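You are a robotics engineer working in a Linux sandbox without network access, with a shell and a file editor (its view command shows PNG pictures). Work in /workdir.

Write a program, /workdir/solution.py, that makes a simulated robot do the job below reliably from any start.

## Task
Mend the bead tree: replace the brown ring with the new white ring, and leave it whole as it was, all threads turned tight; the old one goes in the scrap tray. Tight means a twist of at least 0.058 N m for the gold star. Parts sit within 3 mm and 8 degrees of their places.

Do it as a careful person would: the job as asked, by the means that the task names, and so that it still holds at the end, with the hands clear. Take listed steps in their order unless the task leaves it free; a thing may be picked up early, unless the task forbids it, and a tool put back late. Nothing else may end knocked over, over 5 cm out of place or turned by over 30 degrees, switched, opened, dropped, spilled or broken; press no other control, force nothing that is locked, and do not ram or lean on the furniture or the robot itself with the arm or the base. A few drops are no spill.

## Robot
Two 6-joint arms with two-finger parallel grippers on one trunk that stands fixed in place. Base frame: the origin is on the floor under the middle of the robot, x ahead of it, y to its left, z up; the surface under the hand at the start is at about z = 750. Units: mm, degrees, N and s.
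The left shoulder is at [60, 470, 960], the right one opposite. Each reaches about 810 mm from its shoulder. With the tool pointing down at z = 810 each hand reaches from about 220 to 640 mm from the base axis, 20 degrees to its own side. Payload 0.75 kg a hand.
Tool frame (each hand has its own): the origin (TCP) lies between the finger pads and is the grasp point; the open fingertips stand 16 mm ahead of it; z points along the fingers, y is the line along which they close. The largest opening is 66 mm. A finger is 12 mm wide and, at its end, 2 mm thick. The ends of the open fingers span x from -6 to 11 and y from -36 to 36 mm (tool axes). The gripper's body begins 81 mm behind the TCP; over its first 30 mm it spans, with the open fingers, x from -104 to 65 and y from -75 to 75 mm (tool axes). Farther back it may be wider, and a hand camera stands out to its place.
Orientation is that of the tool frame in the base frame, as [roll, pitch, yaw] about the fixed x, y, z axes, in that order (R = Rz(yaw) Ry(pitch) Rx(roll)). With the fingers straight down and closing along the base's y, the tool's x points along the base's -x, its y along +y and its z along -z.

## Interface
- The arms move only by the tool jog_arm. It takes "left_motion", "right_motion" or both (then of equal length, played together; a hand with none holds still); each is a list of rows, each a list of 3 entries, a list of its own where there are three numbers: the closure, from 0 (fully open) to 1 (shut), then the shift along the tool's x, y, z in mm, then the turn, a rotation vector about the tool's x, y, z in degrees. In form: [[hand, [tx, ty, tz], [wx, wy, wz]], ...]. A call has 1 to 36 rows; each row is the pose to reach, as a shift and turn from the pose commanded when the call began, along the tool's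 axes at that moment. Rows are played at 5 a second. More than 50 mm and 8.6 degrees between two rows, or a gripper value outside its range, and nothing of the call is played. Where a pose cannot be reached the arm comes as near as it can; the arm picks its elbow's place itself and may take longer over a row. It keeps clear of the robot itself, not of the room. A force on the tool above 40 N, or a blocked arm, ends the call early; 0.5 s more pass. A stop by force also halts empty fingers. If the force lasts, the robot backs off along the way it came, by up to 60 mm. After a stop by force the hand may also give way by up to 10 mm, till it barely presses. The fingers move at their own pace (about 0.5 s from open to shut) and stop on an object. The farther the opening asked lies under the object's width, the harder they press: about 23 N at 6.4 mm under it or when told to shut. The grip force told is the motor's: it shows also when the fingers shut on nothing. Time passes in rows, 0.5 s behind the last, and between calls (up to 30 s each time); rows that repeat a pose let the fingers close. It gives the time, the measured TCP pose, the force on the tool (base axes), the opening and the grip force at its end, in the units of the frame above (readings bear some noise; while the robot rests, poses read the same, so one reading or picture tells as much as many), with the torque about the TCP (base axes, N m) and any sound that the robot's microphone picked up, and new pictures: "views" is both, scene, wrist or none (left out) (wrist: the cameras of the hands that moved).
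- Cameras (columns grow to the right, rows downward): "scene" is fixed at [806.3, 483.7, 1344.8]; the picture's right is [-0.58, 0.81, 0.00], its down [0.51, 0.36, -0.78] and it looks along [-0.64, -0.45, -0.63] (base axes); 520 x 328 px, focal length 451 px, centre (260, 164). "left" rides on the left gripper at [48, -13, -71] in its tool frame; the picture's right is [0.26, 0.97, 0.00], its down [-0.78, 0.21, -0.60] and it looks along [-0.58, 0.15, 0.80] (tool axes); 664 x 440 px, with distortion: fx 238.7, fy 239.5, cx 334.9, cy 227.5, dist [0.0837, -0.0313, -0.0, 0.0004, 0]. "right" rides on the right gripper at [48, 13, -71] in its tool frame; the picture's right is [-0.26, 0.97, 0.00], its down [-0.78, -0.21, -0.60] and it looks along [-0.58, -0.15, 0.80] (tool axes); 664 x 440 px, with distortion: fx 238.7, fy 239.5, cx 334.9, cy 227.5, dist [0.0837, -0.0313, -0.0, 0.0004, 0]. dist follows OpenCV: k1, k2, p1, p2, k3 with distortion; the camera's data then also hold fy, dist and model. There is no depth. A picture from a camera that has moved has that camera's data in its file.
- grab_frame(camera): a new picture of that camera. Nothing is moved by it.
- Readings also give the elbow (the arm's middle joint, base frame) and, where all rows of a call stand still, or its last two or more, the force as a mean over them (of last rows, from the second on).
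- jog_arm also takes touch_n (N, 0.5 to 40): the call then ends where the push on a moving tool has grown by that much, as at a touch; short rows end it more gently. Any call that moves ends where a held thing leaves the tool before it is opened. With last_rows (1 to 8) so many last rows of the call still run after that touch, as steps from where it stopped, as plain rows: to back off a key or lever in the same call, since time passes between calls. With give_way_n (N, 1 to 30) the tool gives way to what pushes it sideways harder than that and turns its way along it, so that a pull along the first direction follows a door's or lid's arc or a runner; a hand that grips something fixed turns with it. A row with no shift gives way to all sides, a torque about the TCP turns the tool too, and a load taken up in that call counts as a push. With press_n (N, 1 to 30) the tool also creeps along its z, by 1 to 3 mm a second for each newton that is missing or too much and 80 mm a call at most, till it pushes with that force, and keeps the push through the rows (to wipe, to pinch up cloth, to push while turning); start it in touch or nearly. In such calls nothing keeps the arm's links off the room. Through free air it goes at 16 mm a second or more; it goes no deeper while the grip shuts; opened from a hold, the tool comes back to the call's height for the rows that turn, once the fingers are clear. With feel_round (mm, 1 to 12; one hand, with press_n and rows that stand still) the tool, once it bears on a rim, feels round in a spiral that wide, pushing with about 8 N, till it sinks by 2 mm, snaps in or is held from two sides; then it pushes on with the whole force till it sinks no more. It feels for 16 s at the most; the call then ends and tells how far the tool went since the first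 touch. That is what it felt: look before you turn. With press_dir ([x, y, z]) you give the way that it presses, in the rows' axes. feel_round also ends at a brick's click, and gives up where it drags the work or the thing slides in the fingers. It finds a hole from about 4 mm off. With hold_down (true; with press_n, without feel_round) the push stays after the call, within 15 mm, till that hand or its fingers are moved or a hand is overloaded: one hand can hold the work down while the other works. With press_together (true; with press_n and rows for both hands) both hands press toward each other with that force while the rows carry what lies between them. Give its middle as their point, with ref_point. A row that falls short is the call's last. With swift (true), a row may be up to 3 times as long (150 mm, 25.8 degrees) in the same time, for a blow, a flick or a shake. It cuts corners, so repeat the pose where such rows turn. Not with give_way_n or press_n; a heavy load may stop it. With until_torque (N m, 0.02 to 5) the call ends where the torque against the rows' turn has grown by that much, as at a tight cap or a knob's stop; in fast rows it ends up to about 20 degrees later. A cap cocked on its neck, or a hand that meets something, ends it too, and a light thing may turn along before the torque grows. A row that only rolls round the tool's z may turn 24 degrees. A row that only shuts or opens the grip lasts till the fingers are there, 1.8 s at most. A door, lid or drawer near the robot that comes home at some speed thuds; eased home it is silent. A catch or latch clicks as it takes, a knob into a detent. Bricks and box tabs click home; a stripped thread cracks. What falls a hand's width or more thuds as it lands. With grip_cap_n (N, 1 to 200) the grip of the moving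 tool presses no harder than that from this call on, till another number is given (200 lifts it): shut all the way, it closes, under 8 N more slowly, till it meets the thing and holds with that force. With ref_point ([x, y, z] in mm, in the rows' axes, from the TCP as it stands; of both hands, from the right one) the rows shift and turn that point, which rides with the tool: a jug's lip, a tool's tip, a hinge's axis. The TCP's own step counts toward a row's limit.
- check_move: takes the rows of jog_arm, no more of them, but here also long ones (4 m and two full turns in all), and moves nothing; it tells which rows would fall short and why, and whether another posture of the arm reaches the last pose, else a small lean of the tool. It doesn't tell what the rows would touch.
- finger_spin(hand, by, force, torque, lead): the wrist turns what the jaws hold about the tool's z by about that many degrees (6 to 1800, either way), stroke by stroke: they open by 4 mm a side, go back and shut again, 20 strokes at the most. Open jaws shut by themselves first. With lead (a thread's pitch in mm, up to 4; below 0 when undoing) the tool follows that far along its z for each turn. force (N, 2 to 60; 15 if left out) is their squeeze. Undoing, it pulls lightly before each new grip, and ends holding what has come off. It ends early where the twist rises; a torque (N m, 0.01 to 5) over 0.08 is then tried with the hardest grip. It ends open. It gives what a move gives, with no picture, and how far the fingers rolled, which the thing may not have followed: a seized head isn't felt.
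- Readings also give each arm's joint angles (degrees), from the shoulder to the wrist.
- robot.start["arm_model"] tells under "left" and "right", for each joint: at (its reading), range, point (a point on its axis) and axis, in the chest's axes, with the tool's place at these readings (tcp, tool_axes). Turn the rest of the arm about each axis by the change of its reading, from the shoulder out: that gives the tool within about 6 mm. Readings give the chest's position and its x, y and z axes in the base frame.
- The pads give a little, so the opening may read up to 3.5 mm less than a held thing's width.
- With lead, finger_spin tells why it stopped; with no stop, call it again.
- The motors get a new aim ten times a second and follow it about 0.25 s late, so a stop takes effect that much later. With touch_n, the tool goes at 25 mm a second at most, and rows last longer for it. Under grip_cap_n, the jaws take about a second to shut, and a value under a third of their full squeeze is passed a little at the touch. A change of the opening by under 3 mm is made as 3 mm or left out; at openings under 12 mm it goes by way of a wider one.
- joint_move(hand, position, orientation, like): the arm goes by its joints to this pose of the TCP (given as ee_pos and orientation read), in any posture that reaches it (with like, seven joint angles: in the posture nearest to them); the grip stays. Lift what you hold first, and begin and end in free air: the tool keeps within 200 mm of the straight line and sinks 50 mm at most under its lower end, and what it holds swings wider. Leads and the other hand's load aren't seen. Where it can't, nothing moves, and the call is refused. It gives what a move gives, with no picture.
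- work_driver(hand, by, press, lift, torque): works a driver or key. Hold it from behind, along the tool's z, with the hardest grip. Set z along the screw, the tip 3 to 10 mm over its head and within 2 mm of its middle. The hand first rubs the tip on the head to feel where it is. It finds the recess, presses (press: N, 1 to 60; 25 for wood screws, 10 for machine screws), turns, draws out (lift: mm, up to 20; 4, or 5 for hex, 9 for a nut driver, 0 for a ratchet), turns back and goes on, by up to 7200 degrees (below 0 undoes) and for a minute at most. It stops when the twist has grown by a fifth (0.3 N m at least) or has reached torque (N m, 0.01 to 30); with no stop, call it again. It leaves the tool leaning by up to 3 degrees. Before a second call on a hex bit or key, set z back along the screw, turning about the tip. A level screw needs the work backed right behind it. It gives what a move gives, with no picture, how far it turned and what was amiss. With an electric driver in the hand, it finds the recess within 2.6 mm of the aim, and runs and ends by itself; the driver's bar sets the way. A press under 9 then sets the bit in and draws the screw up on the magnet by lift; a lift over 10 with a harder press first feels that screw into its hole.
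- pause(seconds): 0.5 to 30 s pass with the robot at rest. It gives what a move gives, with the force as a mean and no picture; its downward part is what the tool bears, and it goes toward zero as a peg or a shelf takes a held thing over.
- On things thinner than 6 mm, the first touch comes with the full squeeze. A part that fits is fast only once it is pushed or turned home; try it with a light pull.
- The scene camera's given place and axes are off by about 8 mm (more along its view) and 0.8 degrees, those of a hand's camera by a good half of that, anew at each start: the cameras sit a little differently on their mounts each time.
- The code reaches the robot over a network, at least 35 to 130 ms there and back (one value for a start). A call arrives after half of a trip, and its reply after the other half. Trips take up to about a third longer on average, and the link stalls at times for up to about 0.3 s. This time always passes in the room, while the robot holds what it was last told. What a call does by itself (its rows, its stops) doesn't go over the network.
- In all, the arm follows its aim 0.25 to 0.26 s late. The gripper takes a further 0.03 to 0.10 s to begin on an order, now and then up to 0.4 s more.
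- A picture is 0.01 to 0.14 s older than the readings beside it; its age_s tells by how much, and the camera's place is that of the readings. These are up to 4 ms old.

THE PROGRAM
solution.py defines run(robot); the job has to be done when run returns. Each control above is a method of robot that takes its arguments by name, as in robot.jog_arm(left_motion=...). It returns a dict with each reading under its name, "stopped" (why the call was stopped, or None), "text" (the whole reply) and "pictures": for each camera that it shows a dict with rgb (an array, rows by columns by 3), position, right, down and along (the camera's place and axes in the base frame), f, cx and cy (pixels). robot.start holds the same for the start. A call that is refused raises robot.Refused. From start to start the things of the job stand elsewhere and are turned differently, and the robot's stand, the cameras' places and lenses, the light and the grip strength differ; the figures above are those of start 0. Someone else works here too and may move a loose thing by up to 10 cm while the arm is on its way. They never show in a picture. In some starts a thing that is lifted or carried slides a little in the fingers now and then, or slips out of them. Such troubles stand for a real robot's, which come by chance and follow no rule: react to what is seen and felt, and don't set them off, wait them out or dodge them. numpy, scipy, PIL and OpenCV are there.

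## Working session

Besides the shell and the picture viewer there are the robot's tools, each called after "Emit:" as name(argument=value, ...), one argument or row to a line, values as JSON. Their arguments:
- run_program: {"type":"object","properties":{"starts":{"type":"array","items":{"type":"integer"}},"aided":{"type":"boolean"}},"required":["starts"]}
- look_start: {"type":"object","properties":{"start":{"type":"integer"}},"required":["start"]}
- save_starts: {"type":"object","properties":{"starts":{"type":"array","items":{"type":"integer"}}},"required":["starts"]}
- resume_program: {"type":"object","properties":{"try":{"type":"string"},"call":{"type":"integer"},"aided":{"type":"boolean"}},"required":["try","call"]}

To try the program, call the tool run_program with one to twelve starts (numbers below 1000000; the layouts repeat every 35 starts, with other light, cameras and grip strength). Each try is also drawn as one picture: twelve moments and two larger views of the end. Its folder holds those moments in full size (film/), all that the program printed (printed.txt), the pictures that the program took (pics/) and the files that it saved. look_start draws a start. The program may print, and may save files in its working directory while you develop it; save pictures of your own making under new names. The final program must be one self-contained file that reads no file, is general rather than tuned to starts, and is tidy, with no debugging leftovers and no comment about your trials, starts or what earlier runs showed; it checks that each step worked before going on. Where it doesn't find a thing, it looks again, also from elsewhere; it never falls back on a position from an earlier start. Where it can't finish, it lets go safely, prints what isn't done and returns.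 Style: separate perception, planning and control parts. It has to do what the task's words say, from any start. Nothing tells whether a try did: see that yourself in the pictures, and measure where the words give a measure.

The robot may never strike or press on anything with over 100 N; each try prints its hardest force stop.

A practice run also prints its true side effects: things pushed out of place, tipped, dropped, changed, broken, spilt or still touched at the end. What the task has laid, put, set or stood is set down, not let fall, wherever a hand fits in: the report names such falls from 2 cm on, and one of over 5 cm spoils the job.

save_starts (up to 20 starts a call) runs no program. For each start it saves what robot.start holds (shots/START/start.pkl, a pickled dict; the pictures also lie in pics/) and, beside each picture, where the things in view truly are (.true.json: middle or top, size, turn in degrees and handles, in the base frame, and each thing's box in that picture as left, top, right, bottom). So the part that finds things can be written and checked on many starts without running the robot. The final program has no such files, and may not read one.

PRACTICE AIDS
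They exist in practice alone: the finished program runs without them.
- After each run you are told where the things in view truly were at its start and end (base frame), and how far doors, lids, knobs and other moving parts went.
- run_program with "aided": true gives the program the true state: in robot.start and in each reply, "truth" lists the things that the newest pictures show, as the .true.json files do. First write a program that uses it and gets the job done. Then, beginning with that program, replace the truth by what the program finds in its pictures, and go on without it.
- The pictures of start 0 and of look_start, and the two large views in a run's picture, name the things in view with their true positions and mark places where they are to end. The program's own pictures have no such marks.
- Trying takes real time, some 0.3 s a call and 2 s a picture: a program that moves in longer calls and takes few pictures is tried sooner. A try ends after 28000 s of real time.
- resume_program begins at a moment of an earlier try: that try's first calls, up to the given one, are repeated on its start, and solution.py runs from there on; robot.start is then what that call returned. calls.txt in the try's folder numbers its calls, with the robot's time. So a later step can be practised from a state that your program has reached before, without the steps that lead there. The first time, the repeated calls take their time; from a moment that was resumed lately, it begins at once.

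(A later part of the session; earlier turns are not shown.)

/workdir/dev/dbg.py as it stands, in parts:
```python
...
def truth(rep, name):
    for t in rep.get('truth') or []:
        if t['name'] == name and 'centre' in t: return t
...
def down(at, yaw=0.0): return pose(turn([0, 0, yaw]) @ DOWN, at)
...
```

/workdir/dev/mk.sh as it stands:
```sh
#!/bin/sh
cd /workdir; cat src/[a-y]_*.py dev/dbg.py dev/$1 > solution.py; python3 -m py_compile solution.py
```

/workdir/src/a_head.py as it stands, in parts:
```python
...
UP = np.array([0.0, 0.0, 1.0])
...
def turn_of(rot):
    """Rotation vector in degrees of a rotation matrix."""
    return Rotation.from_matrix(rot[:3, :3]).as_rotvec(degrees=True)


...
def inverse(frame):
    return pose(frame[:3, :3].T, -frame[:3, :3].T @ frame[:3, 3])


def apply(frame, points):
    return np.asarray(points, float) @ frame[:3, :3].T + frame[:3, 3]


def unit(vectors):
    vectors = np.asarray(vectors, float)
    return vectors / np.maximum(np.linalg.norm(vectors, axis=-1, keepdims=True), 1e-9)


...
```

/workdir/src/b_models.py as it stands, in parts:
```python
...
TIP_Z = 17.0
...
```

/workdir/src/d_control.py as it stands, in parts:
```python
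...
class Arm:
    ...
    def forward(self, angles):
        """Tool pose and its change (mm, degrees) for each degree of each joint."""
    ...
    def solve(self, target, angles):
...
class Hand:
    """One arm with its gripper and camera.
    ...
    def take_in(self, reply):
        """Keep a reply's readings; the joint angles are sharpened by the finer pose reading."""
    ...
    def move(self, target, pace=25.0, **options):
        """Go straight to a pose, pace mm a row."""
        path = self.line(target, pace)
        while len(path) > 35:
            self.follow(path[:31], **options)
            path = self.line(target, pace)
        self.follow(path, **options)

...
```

View /workdir/pics/m.png

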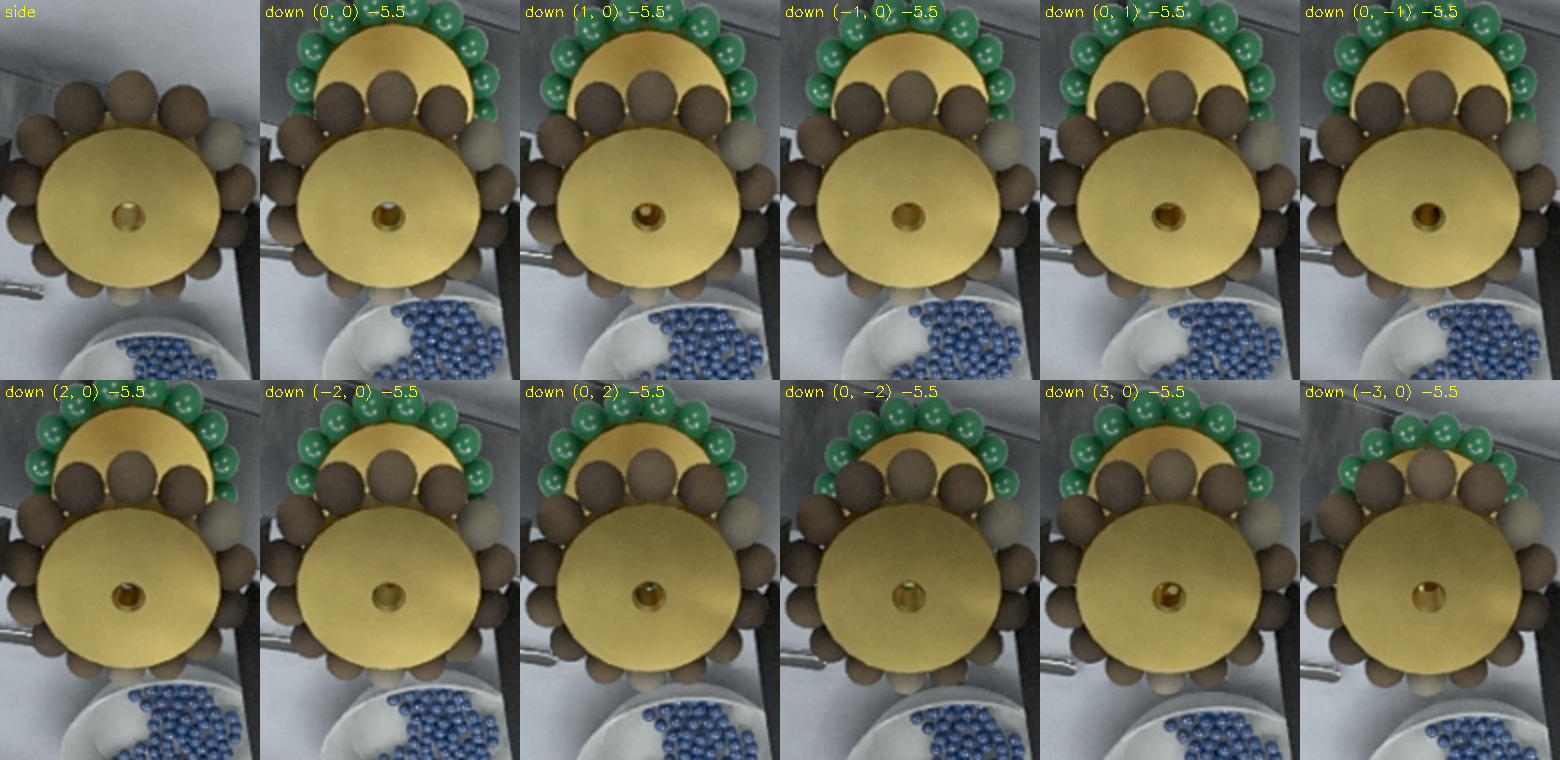

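```bash
cd /workdir/dev; cat an_fric2.py | head -50; cat e3.py | head -50; ls ../runs/005_start1 ../runs/006_start1
```

```text
from geo import *
exec(open('kin.py').read())
J6=[0,1,3,4,5,6]; DOWN=np.diag([-1.,1,-1])
L=pickle.load(open(f'/workdir/runs/005_start1/log.pkl','rb')); st=L[-1]; kin=Kin(st,'left'); L=L[:-1]
R0,p0=toolpose(st,'left'); E=R0@DOWN.T
qj=np.array([np.array(l['rep']['left_joint angles'])[J6] for l in L])
qc=np.array([kin.ik(p0+E@(l['cmd'][0]-p0),E@l['cmd'][1],q) for l,q in zip(L,qj)])
qr=np.array([kin.ik(*toolpose(l['rep'],'left')[::-1],q) for l,q in zip(L,qj)])
tau=np.array([kin.fk(q)[2].T@np.r_[np.array(l['rep']['left_ft_force'])*180/np.pi/1000,l['rep']['left_wrist_torque']] for l,q in zip(L,qj)])
h=len(L)//2
for sl in (slice(2,h-1),slice(h+2,2*h-1)):
    e=(qc-qr)[sl]; print('max',e.max(0),'min',e.min(0))
    for j in range(6):
        k=np.polyfit(e[:,j],tau[sl,j],1); print(j,'tau/deg',k,'res',np.std(np.polyval(k,e[:,j])-tau[sl,j]).round(3))
for i in list(range(0,72)): print(i,qc[i]-qc[1],qr[i]-qc[1],qc[i]-qr[i],tau[i])
def run(robot):
    a = Arm(robot, 'left'); kin = Kin(robot.start, 'left')
    T = np.array(thing(robot.start, 'gold star')['centre'])
    J6 = [0, 1, 3, 4, 5, 6]
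    cmd = [a.p.copy(), a.R.copy()]
    def path(poses, tag=''):
        rows = [[0., (cmd[1].T @ (p - cmd[0])).tolist(), Rot.from_matrix(cmd[1].T @ R).as_rotvec(degrees=True).tolist()] for p, R in poses]
        a.jog(rows); cmd[:] = poses[-1]
        LOG.append(dict(tag=tag, cmd=tuple(cmd), rep={k: v for k, v in a.rep.items() if k != 'pictures'}))
    def line(p, n): return [(cmd[0] + (p - cmd[0]) * i / n, DOWN) for i in range(1, n + 1)]
    P = np.array([T[0] - 30, T[1] + 80, 850.])
    path(line(P + [0, 0, 60], 8)); path(line(P, 3))
    rad = P - [60, 470, P[2]]; rad /= np.linalg.norm(rad); tan = np.array([-rad[1], rad[0], 0])
    def out(tag): print(tag, 'rad %.1f tan %.1f z %.1f' % ((a.p - P) @ rad, (a.p - P) @ tan, a.p[2] - P[2]), a.rep['left_joint angles'])
    for n in (2, 6):
        for off in (0, 0, 0, .3, .6, .9, 1.2, .6):
            Q = P + off * rad
            path([(Q + [0, 0, 25], DOWN)] * 3 + [(Q + [0, 0, 25 * (1 - i / n)], DOWN) for i in range(1, n + 1)]); out('n%d off %.1f' % (n, off))
    for i in range(12):
        path([(cmd[0] - [0, 0, 1.], DOWN)]); out('down')
    for i in range(20):
        path([(cmd[0] + .4 * tan, DOWN)]); out('tan')
    Q = cmd[0].copy()
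    for off in (0, 0, 0, .3, .6, .9, 1.2, .6):
        path([(Q + (off - 12) * tan, DOWN)] * 3 + [(Q + (off - 12 * (1 - i / 3)) * tan, DOWN) for i in range(1, 4)]); out('tan off %.1f' % off)
../runs/005_start1:
calls.txt
film
film.png
log.pkl
pics
printed.txt
solution.py

../runs/006_start1:
calls.txt
film
film.png
pics
printed.txt
solution.py
```

```bash
cd /workdir; cat runs/006_start1/printed.txt | cut -c1-120; cd dev; python3 an_fric2.py | head -50 | cut -c1-220
```

```text
n2 off 0.0 rad 1.9 tan 1.2 z 5.0 [46.8, 24.9, 0.0, 95.7, -0.3, 58.9, 46.9]
n2 off 0.0 rad 3.2 tan 1.1 z 6.1 [46.8, 25.0, 0.0, 95.3, -0.3, 59.2, 46.9]
n2 off 0.0 rad 1.8 tan 1.0 z 6.0 [46.8, 24.7, 0.0, 95.6, -0.3, 59.0, 46.9]
n2 off 0.3 rad 2.0 tan 0.9 z 5.7 [46.8, 24.8, 0.0, 95.6, -0.3, 59.0, 46.9]
n2 off 0.6 rad 2.5 tan 0.6 z 5.0 [46.9, 25.0, 0.0, 95.5, -0.3, 59.0, 46.9]
n2 off 0.9 rad 2.8 tan 0.7 z 5.1 [46.9, 25.0, 0.0, 95.4, -0.3, 59.0, 46.9]
n2 off 1.2 rad 3.8 tan 1.0 z 5.6 [46.9, 25.1, 0.0, 95.2, -0.3, 59.2, 46.9]
n2 off 0.6 rad 4.1 tan 1.0 z 5.4 [46.9, 25.1, 0.0, 95.1, -0.3, 59.2, 46.9]
n6 off 0.0 rad 3.2 tan 1.0 z 4.8 [46.9, 25.0, 0.0, 95.4, -0.3, 59.0, 46.9]
n6 off 0.0 rad 1.6 tan 0.7 z 4.0 [46.9, 25.0, 0.0, 95.7, -0.3, 58.8, 46.9]
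n6 off 0.0 rad 2.7 tan 0.6 z 5.3 [46.9, 24.9, 0.0, 95.5, -0.3, 59.0, 46.9]
n6 off 0.3 rad 3.1 tan 0.7 z 4.5 [46.9, 25.1, 0.0, 95.4, -0.3, 58.9, 46.9]
n6 off 0.6 rad 3.2 tan 0.7 z 4.5 [46.9, 25.1, 0.0, 95.4, -0.3, 58.9, 46.9]
n6 off 0.9 rad 3.2 tan 0.7 z 4.4 [46.9, 25.1, 0.0, 95.3, -0.3, 59.0, 46.9]
n6 off 1.2 rad 3.9 tan 0.8 z 5.0 [46.9, 25.2, 0.0, 95.2, -0.3, 59.1, 46.9]
n6 off 0.6 rad 2.9 tan 0.9 z 5.4 [46.9, 25.0, 0.0, 95.4, -0.3, 59.0, 46.9]
down rad 3.0 tan 0.7 z 3.9 [46.9, 25.1, 0.0, 95.5, -0.3, 58.8, 46.9]
down rad 3.2 tan 0.8 z 2.5 [46.9, 25.3, 0.0, 95.5, -0.3, 58.5, 46.9]
down rad 3.2 tan 0.8 z 2.3 [46.9, 25.3, 0.0, 95.6, -0.3, 58.5, 46.9]
down rad 3.4 tan 0.7 z 0.9 [46.9, 25.4, 0.0, 95.6, -0.3, 58.3, 46.9]
down rad 2.6 tan 0.9 z 0.0 [46.9, 25.5, 0.0, 95.8, -0.3, 58.2, 46.9]
down rad 2.8 tan 0.8 z -0.9 [46.9, 25.6, 0.0, 95.8, -0.3, 58.0, 46.9]
down rad 3.1 tan 0.8 z -2.5 [46.9, 25.7, 0.0, 95.8, -0.3, 57.8, 46.9]
down rad 3.0 tan 0.7 z -3.2 [46.9, 25.8, 0.0, 95.9, -0.3, 57.7, 46.9]
down rad 3.2 tan 0.7 z -3.7 [46.9, 25.9, 0.0, 95.9, -0.3, 57.6, 46.9]
down rad 3.1 tan 0.9 z -4.3 [46.9, 25.9, 0.0, 95.9, -0.3, 57.6, 46.9]
down rad 3.2 tan 0.8 z -6.1 [46.9, 26.1, 0.0, 96.0, -0.3, 57.3, 46.9]
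down rad 3.1 tan 0.7 z -6.4 [46.9, 26.2, 0.0, 96.0, -0.3, 57.2, 46.9]
tan rad 3.0 tan 0.7 z -6.6 [46.9, 26.2, 0.0, 96.0, -0.3, 57.2, 46.9]
tan rad 3.0 tan 0.9 z -7.5 [46.9, 26.3, 0.0, 96.0, -0.3, 57.2, 46.9]
tan rad 2.9 tan 0.9 z -8.0 [46.9, 26.3, 0.0, 96.0, -0.3, 57.2, 46.9]
tan rad 2.9 tan 0.9 z -8.0 [46.9, 26.4, 0.0, 96.0, -0.3, 57.2, 46.9]
tan rad 3.1 tan 0.9 z -8.1 [46.9, 26.4, 0.0, 96.0, -0.3, 57.1, 46.9]
tan rad 2.9 tan 1.0 z -8.5 [46.9, 26.4, 0.0, 96.1, -0.3, 57.0, 46.9]
tan rad 2.8 tan 0.9 z -8.7 [46.9, 26.4, 0.0, 96.1, -0.3, 57.0, 46.8]
tan rad 2.8 tan 1.9 z -9.0 [46.7, 26.4, 0.0, 96.1, -0.3, 57.0, 46.7]
tan rad 2.7 tan 2.1 z -9.1 [46.7, 26.4, 0.0, 96.2, -0.3, 57.0, 46.7]
tan rad 2.6 tan 2.2 z -9.2 [46.7, 26.4, 0.0, 96.2, -0.3, 57.0, 46.6]
tan rad 2.5 tan 2.8 z -9.2 [46.6, 26.4, 0.0, 96.2, -0.3, 57.0, 46.5]
tan rad 2.3 tan 3.3 z -9.3 [46.6, 26.4, 0.0, 96.2, -0.3, 57.0, 46.5]
tan rad 2.3 tan 3.3 z -9.3 [46.5, 26.4, 0.0, 96.2, -0.3, 57.0, 46.5]
tan rad 2.2 tan 3.4 z -9.2 [46.5, 26.4, 0.0, 96.2, -0.3, 57.0, 46.4]
tan rad 2.1 tan 3.9 z -9.2 [46.5, 26.5, 0.0, 96.2, -0.3, 57.0, 46.4]
tan rad 2.3 tan 4.6 z -9.5 [46.4, 26.5, 0.0, 96.2, -0.3, 57.0, 46.3]
tan rad 2.3 tan 4.6 z -9.5 [46.4, 26.5, 0.0, 96.2, -0.3, 57.0, 46.3]
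tan rad 2.2 tan 5.3 z -9.6 [46.3, 26.5, 0.0, 96.2, -0.3, 57.0, 46.2]
tan rad 2.1 tan 6.0 z -9.6 [46.2, 26.5, 0.0, 96.2, -0.3, 57.0, 46.2]
tan rad 2.2 tan 7.1 z -9.8 [46.0, 26.5, 0.0, 96.2, -0.3, 57.0, 46.0]
tan off 0.0 rad 2.3 tan 6.6 z -10.0 [46.1, 26.5, 0.0, 96.2, -0.3, 56.9, 46.2]
tan off 0.0 rad 2.1 tan 6.4 z -10.2 [46.1, 26.5, 0.0, 96.2, -0.3, 56.9, 46.2]
tan off 0.0 rad 1.5 tan 6.7 z -10.2 [46.1, 26.5, 0.0, 96.2, -0.3, 57.1, 46.1]
tan off 0.3 rad 1.7 tan 7.6 z -10.3 [46.0, 26.5, 0.0, 96.2, -0.3, 57.0, 46.0]
tan off 0.6 rad 1.6 tan 7.7 z -10.4 [46.0, 26.6, 0.0, 96.2, -0.3, 57.0, 46.0]
tan off 0.9 rad 1.5 tan 7.8 z -10.5 [46.0, 26.6, 0.0, 96.2, -0.3, 57.0, 46.0]
tan off 1.2 rad 1.5 tan 7.1 z -10.6 [46.1, 26.6, 0.0, 96.2, -0.3, 57.0, 46.1]
tan off 0.6 rad 1.4 tan 7.5 z -10.7 [46.0, 26.6, 0.0, 96.2, -0.3, 57.0, 46.1]
max [0.48 0.33 1.14 0.72 0.28 0.43] min [-0.51 -1.65 -0.44 -0.04 -0.87 -0.79]
0 tau/deg [-0.76  0.  ] res 0.268
1 tau/deg [-0.26 -0.1 ] res 1.2
2 tau/deg [-3.93  1.65] res 1.829
3 tau/deg [-0.73  0.24] res 0.18
4 tau/deg [1.06 0.35] res 1.756
5 tau/deg [-0.33 -0.04] res 0.067
max [0.49 0.76 0.99 0.8  0.25 0.44] min [-0.61 -0.8  -0.52 -0.41 -0.86 -0.81]
0 tau/deg [-0.64 -0.05] res 0.208
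1 tau/deg [-1.08  0.35] res 0.729
2 tau/deg [-3.99  1.05] res 1.07
3 tau/deg [-0.57  0.13] res 0.197
4 tau/deg [0.8  0.33] res 0.943
5 tau/deg [-0.28 -0.07] res 0.112
0 [-0.01 -0.83 -2.43 -0.    3.26  0.01] [-0.36 -1.08 -2.03 -0.18  3.63 -0.42] [ 0.35  0.25 -0.4   0.18 -0.36  0.43] [-0.04  1.24  3.98 -0.17  2.96 -0.14]
1 [0. 0. 0. 0. 0. 0.] [-0.34 -0.24 -0.6  -0.26  0.51 -0.38] [ 0.34  0.24  0.6   0.26 -0.51  0.38] [-0.34 -1.66 -1.13 -0.25 -0.1  -0.15]
2 [-0. -0.  0.  0. -0. -0.] [-0.32 -0.17 -0.58 -0.26  0.43 -0.36] [ 0.32  0.17  0.58  0.26 -0.43  0.36] [-0.04 -2.05 -0.95 -0.17  0.27 -0.15]
3 [ 0.15 -0.11  0.15  0.2  -0.19  0.2 ] [-0.29 -0.09 -0.48 -0.24  0.38 -0.24] [ 0.44 -0.02  0.63  0.44 -0.57  0.43] [ 0.33 -0.35  1.39 -0.02  1.28 -0.18]
4 [ 0.3  -0.21  0.3   0.4  -0.39  0.39] [-0.03  0.02 -0.32  0.18 -0.07  0.04] [ 0.33 -0.23  0.62  0.21 -0.31  0.36] [-0.3  -0.81 -0.71 -0.17 -0.19 -0.13]
5 [ 0.45 -0.32  0.44  0.59 -0.58  0.59] [ 0.22  0.01 -0.28  0.04 -0.09  0.31] [ 0.23 -0.33  0.73  0.55 -0.49  0.28] [-0.56 -0.81 -0.38 -0.22  0.03 -0.15]
6 [ 0.6  -0.42  0.59  0.79 -0.77  0.79] [ 0.24  0.   -0.21  0.55 -0.28  0.73] [ 0.36 -0.42  0.8   0.25 -0.49  0.06] [-0.84 -1.36 -1.74 -0.45 -0.74 -0.14]
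7 [ 0.75 -0.53  0.74  0.99 -0.97  0.98] [ 0.4  -0.05 -0.12  0.55 -0.32  0.88] [ 0.35 -0.48  0.87  0.44 -0.65  0.1 ] [-0.54 -1.33 -2.2  -0.34 -1.18 -0.15]
8 [ 0.9  -0.63  0.89  1.19 -1.16  1.18] [ 0.58  0.01 -0.16  0.55 -0.34  1.07] [ 0.32 -0.64  1.05  0.64 -0.82  0.11] [ 0.05 -0.44  0.08 -0.12  0.24 -0.15]
9 [ 1.05 -0.74  1.04  1.38 -1.35  1.38] [ 0.63  0.02 -0.09  0.98 -0.48  1.22] [ 0.42 -0.76  1.12  0.4  -0.87  0.16] [-0.38 -1.36 -2.35 -0.27 -1.29 -0.18]
10 [ 1.2  -0.84  1.19  1.58 -1.54  1.57] [ 0.97 -0.05  0.19  0.99 -0.68  1.45] [ 0.23 -0.79  1.    0.59 -0.86  0.12] [-0.4  -0.81 -2.04 -0.26 -1.26 -0.16]
11 [ 1.35 -0.95  1.33  1.78 -1.74  1.77] [ 1.15  0.02  0.55  1.06 -1.2   1.62] [ 0.19 -0.97  0.78  0.72 -0.54  0.15] [-0.74 -0.75 -3.05 -0.44 -2.14 -0.18]
12 [ 1.5  -1.05  1.48  1.98 -1.93  1.97] [ 1.15 -0.05  0.71  1.55 -1.42  1.7 ] [ 0.35 -1.    0.77  0.42 -0.51  0.27] [-0.55 -0.88 -3.24 -0.27 -2.24 -0.05]
13 [ 1.5  -1.05  1.48  1.98 -1.93  1.97] [ 1.13 -0.03  0.68  1.63 -1.35  1.67] [ 0.36 -1.02  0.81  0.34 -0.58  0.3 ] [-0.26 -1.01 -2.99 -0.16 -1.97 -0.07]
14 [ 1.35 -0.95  1.33  1.78 -1.74  1.77] [ 1.13 -0.03  0.68  1.63 -1.35  1.67] [ 0.21 -0.91  0.66  0.15 -0.39  0.1 ] [-0.1   0.15 -1.33 -0.05 -1.19  0.06]
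15 [ 1.2  -0.84  1.19  1.58 -1.54  1.57] [ 1.18  0.    0.74  1.2  -1.39  1.71] [ 0.02 -0.85  0.45  0.38 -0.15 -0.13] [-0.18 -0.98 -3.2   0.02 -2.16 -0.02]
16 [ 1.05 -0.74  1.04  1.38 -1.35  1.38] [ 1.15 -0.15  1.19  1.28 -1.63  1.65] [-0.1  -0.59 -0.15  0.1   0.28 -0.27] [ 0.06 -0.76 -3.39  0.15 -2.42  0.02]
17 [ 0.9  -0.63  0.89  1.19 -1.16  1.18] [ 1.21 -0.04  1.04  0.87 -1.39  1.71] [-0.32 -0.59 -0.15  0.32  0.23 -0.53] [ 0.28  0.75  0.2   0.13 -0.28  0.08]
18 [ 0.75 -0.53  0.74  0.99 -0.97  0.98] [ 1.12 -0.16  1.18  0.76 -1.12  1.54] [-0.38 -0.37 -0.44  0.23  0.15 -0.56] [0.3  0.79 1.45 0.27 0.8  0.09]
19 [ 0.6  -0.42  0.59  0.79 -0.77  0.79] [ 1.11 -0.05  0.96  0.57 -0.76  1.58] [-0.51 -0.37 -0.36  0.23 -0.01 -0.79] [0.4  2.07 3.02 0.25 1.49 0.11]
20 [ 0.45 -0.32  0.44  0.59 -0.58  0.59] [ 0.89 -0.1   0.75  0.26 -0.46  0.92] [-0.44 -0.21 -0.3   0.33 -0.12 -0.33] [0.36 2.   3.29 0.25 1.73 0.13]
21 [ 0.3  -0.21  0.3   0.4  -0.39  0.39] [ 0.7  -0.08  0.59  0.24 -0.46  0.75] [-0.4  -0.13 -0.29  0.16  0.08 -0.35] [0.1  1.56 3.37 0.18 2.05 0.16]
22 [ 0.15 -0.11  0.15  0.2  -0.19  0.2 ] [ 0.52 -0.09  0.52 -0.25 -0.13  0.58] [-0.38 -0.02 -0.37  0.44 -0.07 -0.38] [0.94 1.1  3.24 0.47 2.14 0.08]
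23 [-0.  0. -0.  0.  0. -0.] [ 0.35 -0.1   0.42 -0.19 -0.1   0.29] [-0.35  0.1  -0.42  0.19  0.1  -0.29] [0.43 1.45 3.07 0.2  1.9  0.12]
24 [-0.15  0.11 -0.15 -0.2   0.19 -0.2 ] [ 0.28  0.07 -0.08 -0.32  0.4   0.15] [-0.43  0.04 -0.07  0.13 -0.21 -0.35] [0.15 1.13 3.96 0.19 2.77 0.1 ]
25 [-0.3   0.21 -0.3  -0.4   0.39 -0.39] [ 0.09  0.1  -0.16 -0.76  0.48 -0.05] [-0.39  0.11 -0.14  0.37 -0.1  -0.35] [0.57 0.53 2.67 0.36 2.   0.08]
26 [-0.45  0.32 -0.44 -0.59  0.58 -0.59] [-0.01  0.07 -0.17 -0.83  0.6  -0.04] [-0.44  0.24 -0.28  0.23 -0.02 -0.55] [0.12 0.47 2.2  0.23 1.56 0.18]
27 [-0.6   0.42 -0.59 -0.79  0.77 -0.79] [-0.23  0.2  -0.54 -0.81  1.12 -0.37] [-0.37  0.22 -0.05  0.02 -0.35 -0.42] [0.28 1.18 3.81 0.25 2.63 0.14]
28 [-0.75  0.53 -0.74 -0.99  0.97 -0.98] [-0.33  0.38 -0.75 -1.25  1.18 -0.48] [-0.42  0.15  0.    0.26 -0.21 -0.51] [-0.    0.92  3.86  0.2   2.8   0.13]
29 [-0.9   0.63 -0.89 -1.19  1.16 -1.18] [-0.54  0.5  -0.89 -1.23  1.48 -0.7 ] [-0.35  0.13  0.01  0.05 -0.33 -0.48] [0.04 1.21 4.1  0.15 2.88 0.17]
30 [-1.05  0.74 -1.04 -1.38  1.35 -1.38] [-0.68  0.51 -0.89 -1.67  1.5  -0.84] [-0.37  0.22 -0.15  0.29 -0.14 -0.54] [0.31 1.04 3.84 0.27 2.71 0.13]
31 [-1.2   0.84 -1.19 -1.58  1.54 -1.57] [-0.92  0.94 -1.52 -1.66  1.98 -1.1 ] [-0.28 -0.09  0.33  0.08 -0.43 -0.48] [0.28 0.78 3.78 0.31 2.81 0.15]
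32 [-1.35  0.95 -1.33 -1.78  1.74 -1.77] [-1.11  1.02 -1.61 -1.74  2.05 -1.38] [-0.23 -0.07  0.27 -0.04 -0.31 -0.39] [0.66 0.6  3.09 0.49 2.4  0.18]
33 [-1.5   1.05 -1.48 -1.98  1.93 -1.97] [-1.18  1.02 -1.64 -2.19  2.1  -1.75] [-0.32  0.03  0.15  0.21 -0.17 -0.21] [0.23 0.16 1.86 0.3  1.57 0.2 ]
34 [-1.5   1.05 -1.48 -1.98  1.93 -1.97] [-1.17  1.01 -1.62 -2.26  2.16 -1.73] [-0.33  0.04  0.14  0.28 -0.23 -0.24] [0.28 0.77 2.78 0.22 1.95 0.14]
35 [-1.2   0.84 -1.19 -1.58  1.54 -1.57] [-1.19  1.04 -1.7  -2.13  1.92 -1.67] [-0.   -0.2   0.51  0.55 -0.38  0.1 ] [ 0.03 -1.05 -0.97 -0.15 -0.23 -0.17]Exception ignored on flushing sys.stdout:
BrokenPipeError: [Errno 32] Broken pipe
```

```bash
cd /workdir; cat > dev/e10.py <<'E'
def run(robot):
    h = Hand(robot, 'left'); rng = np.random.default_rng(0)
    T = np.array(truth(robot.start, 'large green bead ring')['centre']); P = T + [-20, 60, 90.]
    h.move(down(P + [0, 0, 20])); point = np.array([0, 0, TIP_Z])
    rad = unit((P - [60, 470, 0]) * [1, 1, 0]); B = np.array([rad, np.cross(UP, rad)])
    def send(aim):
        start = h.angles + h.lead
        step = inverse(h.arm.forward(start)[0]) @ h.arm.forward(aim)[0]
        h.take_in(robot.jog_arm(left_motion=[[0., step[:3, 3].tolist(), turn_of(step).tolist()]]))
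        h.lead = aim - h.angles
    def steer(err, dz, v):
        J = h.arm.forward(h.angles)[1]; J[:3] += np.radians(np.cross(J[3:].T, h.reading[:3, :3] @ point)).T
        step = np.linalg.solve(J, [0, 0, dz, 0, 0, 0]); g = .7
        if v in (0, 2): step += np.linalg.solve(J, [*(g * err), 0, 0, 0, 0])
        elif v in (1, 3): step[3:5] += np.linalg.solve(J[:2, 3:5], g * err)
        else: step[[0, 4]] += np.linalg.solve(J[:2][:, [0, 4]], g * err)
        lead = h.lead.copy()
        if v >= 2:
            want = np.sign(step) * .6 * h.DEAD_BAND
            lead = np.where((abs(step) > .03) & ((lead - want) * np.sign(step) < 0), want, lead)
        send(h.angles + lead + step)
    res = {}
    for rep in range(7):
        for v in range(5):
            Q = P + [*rng.normal(0, 3, 2), 0]
            h.move(down(Q + [0, 0, 20])); h.move(down(Q), 5)
            goal = apply(down(Q), point)[:2] + rng.normal(0, .7, 2); E = []
            for k in range(9):
                steer(goal - apply(h.pose, point)[:2], -1., v); p = apply(h.pose, point); E.append([*(B[:, :2] @ (p[:2] - goal)), p[2]])
            res.setdefault(v, []).append(E)
    for v, E in res.items():
        E = np.array(E); print(v, 'rad', np.sqrt((E[..., 0] ** 2).mean(0)), 'tan', np.sqrt((E[..., 1] ** 2).mean(0)), 'dz %.2f %.2f' % (np.diff(E[..., 2]).mean(), np.diff(E[..., 2]).std()))
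E
dev/mk.sh e10.py
```

```text
(no output)
```

Emit:
run_program(
  starts=[1,11],
  aided=true,
)

```text
start 1: the program ran to its end; ended at 338 s after 386 calls; force stops 0; side effects: none; picture: runs/013_start1/film.png
truly, at the start (base frame, mm): large green bead ring middle [390.0, 70.0, 788.0], turned -90.0 degrees; white ring middle [250.0, 236.0, 754.0], turned 118.0 degrees; red bead ring middle [390.0, 70.0, 806.0], turned -90.0 degrees; blue bead ring middle [390.0, 70.0, 815.0], turned -90.0 degrees; small green bead ring middle [390.0, 70.0, 824.0], turned -90.0 degrees; gold star middle [390.0, 70.0, 845.0], turned -90.0 degrees; brown ring middle [390.0, 70.0, 797.0], turned -90.0 degrees; scrap tray top [310.0, -80.0, 754.0], turned -90.0 degrees; tare key middle [494.0, 309.0, 768.0], slid to -0.0 (shut 0.0, open 2.0); scrap tray middle [310.0, -80.0, 760.0], turned -90.0 degrees; black marble plinth middle [390.0, 70.0, 793.0], turned -90.0 degrees; steel weighing cup middle [560.0, 225.0, 770.0], turned -90.0 degrees; bead sorting dish middle [520.0, 120.0, 763.0], turned -90.0 degrees; gram scale middle [548.0, 350.0, 761.0], turned -90.0 degrees; bead spoon middle [485.0, -20.0, 757.0], turned -85.0 degrees; big-eye needle middle [634.0, -67.0, 860.0], turned -120.0 degrees
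truly, at the end (base frame, mm): large green bead ring middle [390.0, 70.0, 788.0], turned -90.0 degrees; white ring middle [250.0, 236.0, 754.0], turned 118.0 degrees; red bead ring middle [390.0, 70.0, 806.0], turned -90.0 degrees; blue bead ring middle [390.0, 70.0, 815.0], turned -90.0 degrees; small green bead ring middle [390.0, 70.0, 824.0], turned -90.0 degrees; gold star middle [390.0, 70.0, 845.0], turned -90.0 degrees; brown ring middle [390.0, 70.0, 797.0], turned -90.0 degrees; scrap tray top [310.0, -80.0, 754.0], turned -90.0 degrees; black marble plinth middle [390.0, 70.0, 793.0], turned -90.0 degrees; bead sorting dish middle [520.0, 120.0, 763.0], turned -90.0 degrees; bead spoon middle [485.0, -20.0, 757.0], turned -85.0 degrees; steel weighing cup middle [560.0, 225.0, 770.0], turned -90.0 degrees; tare key middle [494.0, 309.0, 768.0], slid to -0.0 (shut 0.0, open 2.0); scrap tray middle [310.0, -80.0, 760.0], turned -90.0 degrees; gram scale middle [548.0, 350.0, 761.0], turned -90.0 degrees; big-eye needle middle [634.0, -67.0, 860.0], turned -120.0 degrees
truly, parts that move: tare key slides from 0 (shut) to 2 (open) mm: -0 at the start, -0 to -0 on the way, -0 at the end
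0 rad [1.13 1.39 1.28 1.26 1.25 1.   0.81 0.71 1.12] tan [0.7  0.61 0.66 0.66 0.64 0.62 0.71 0.73 0.67] dz -1.15 0.74
1 rad [0.42 0.28 0.46 0.3  0.45 0.29 0.53 0.84 0.77] tan [1.05 0.65 0.26 0.31 0.27 0.34 0.39 0.53 0.48] dz -1.06 0.58
2 rad [0.86 0.47 0.98 1.04 1.01 1.23 0.86 0.68 0.61] tan [0.37 0.36 0.29 0.28 0.48 0.5  0.3  0.39 0.52] dz -1.00 0.87
3 rad [1.07 0.86 0.6  0.76 0.63 0.72 0.97 1.12 0.84] tan [0.56 0.7  0.66 0.34 0.55 0.46 0.45 0.39 0.31] dz -1.02 0.62
4 rad [0.67 0.64 0.4  0.53 0.66 0.54 0.92 0.56 0.94] tan [1.15 0.73 0.53 0.21 0.28 0.3  0.3  0.43 0.68] dz -1.14 0.67

start 11: the program ran to its end; ended at 358 s after 386 calls; force stops 0; side effects: none; picture: runs/013_start11/film.png
truly, at the start (base frame, mm): large green bead ring middle [540.0, 120.0, 788.0], turned -90.0 degrees; white ring middle [484.0, 328.0, 754.0], turned 60.0 degrees; red bead ring middle [540.0, 120.0, 806.0], turned -90.0 degrees; blue bead ring middle [540.0, 120.0, 815.0], turned -90.0 degrees; small green bead ring middle [540.0, 120.0, 824.0], turned -90.0 degrees; gold star middle [540.0, 120.0, 845.0], turned -90.0 degrees; brown ring middle [540.0, 120.0, 797.0], turned -90.0 degrees; scrap tray top [460.0, -30.0, 754.0], turned -90.0 degrees; scrap tray middle [460.0, -30.0, 760.0], turned -90.0 degrees; black marble plinth middle [540.0, 120.0, 793.0], turned -90.0 degrees; bead spoon middle [635.0, 30.0, 757.0], turned -85.0 degrees; zip bag with fine gold chain middle [689.0, -208.0, 751.0], turned -90.0 degrees
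truly, at the end (base frame, mm): large green bead ring middle [540.0, 120.0, 788.0], turned -90.0 degrees; white ring middle [484.0, 328.0, 754.0], turned 60.0 degrees; red bead ring middle [540.0, 120.0, 806.0], turned -90.0 degrees; blue bead ring middle [540.0, 120.0, 815.0], turned -90.0 degrees; small green bead ring middle [540.0, 120.0, 824.0], turned -90.0 degrees; gold star middle [540.0, 120.0, 845.0], turned -90.0 degrees; brown ring middle [540.0, 120.0, 797.0], turned -90.0 degrees; scrap tray top [460.0, -30.0, 754.0], turned -90.0 degrees; black marble plinth middle [540.0, 120.0, 793.0], turned -90.0 degrees; bead sorting dish middle [670.0, 170.0, 763.0], turned -90.0 degrees; steel weighing cup middle [710.0, 275.0, 770.0], turned -90.0 degrees; bead spoon middle [635.0, 30.0, 757.0], turned -85.0 degrees; tare key middle [644.0, 359.0, 768.0], slid to -0.0 (shut 0.0, open 2.0); scrap tray middle [460.0, -30.0, 760.0], turned -90.0 degrees; gram scale middle [698.0, 400.0, 761.0], turned -90.0 degrees; big-eye needle middle [784.0, -17.0, 860.0], turned -120.0 degrees
truly, parts that move: tare key slides from 0 (shut) to 2 (open) mm: -0 at the start, -0 to -0 on the way, -0 at the end
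0 rad [0.61 0.89 0.9  1.24 0.99 0.55 0.33 0.66 0.92] tan [0.59 0.49 0.51 0.62 0.63 0.61 0.58 0.7  0.74] dz -1.03 1.07
1 rad [2.   0.72 0.59 0.79 0.89 0.73 0.87 0.78 0.58] tan [1.05 0.66 0.33 0.55 0.89 0.61 0.5  0.49 0.28] dz -1.07 0.84
2 rad [0.79 1.   1.06 0.73 1.09 1.27 0.64 0.98 1.29] tan [0.71 0.84 0.59 0.53 0.56 0.54 0.55 0.55 0.52] dz -0.97 1.18
3 rad [0.97 1.29 0.69 1.13 0.82 0.81 0.54 0.59 0.7 ] tan [0.65 0.66 0.52 0.48 1.06 0.59 0.69 0.69 0.57] dz -1.30 1.08
4 rad [1.29 0.71 0.58 0.66 0.67 0.74 0.84 0.95 1.2 ] tan [0.99 0.81 0.64 0.39 0.21 0.23 0.3  0.42 0.57] dz -1.67 1.02
```

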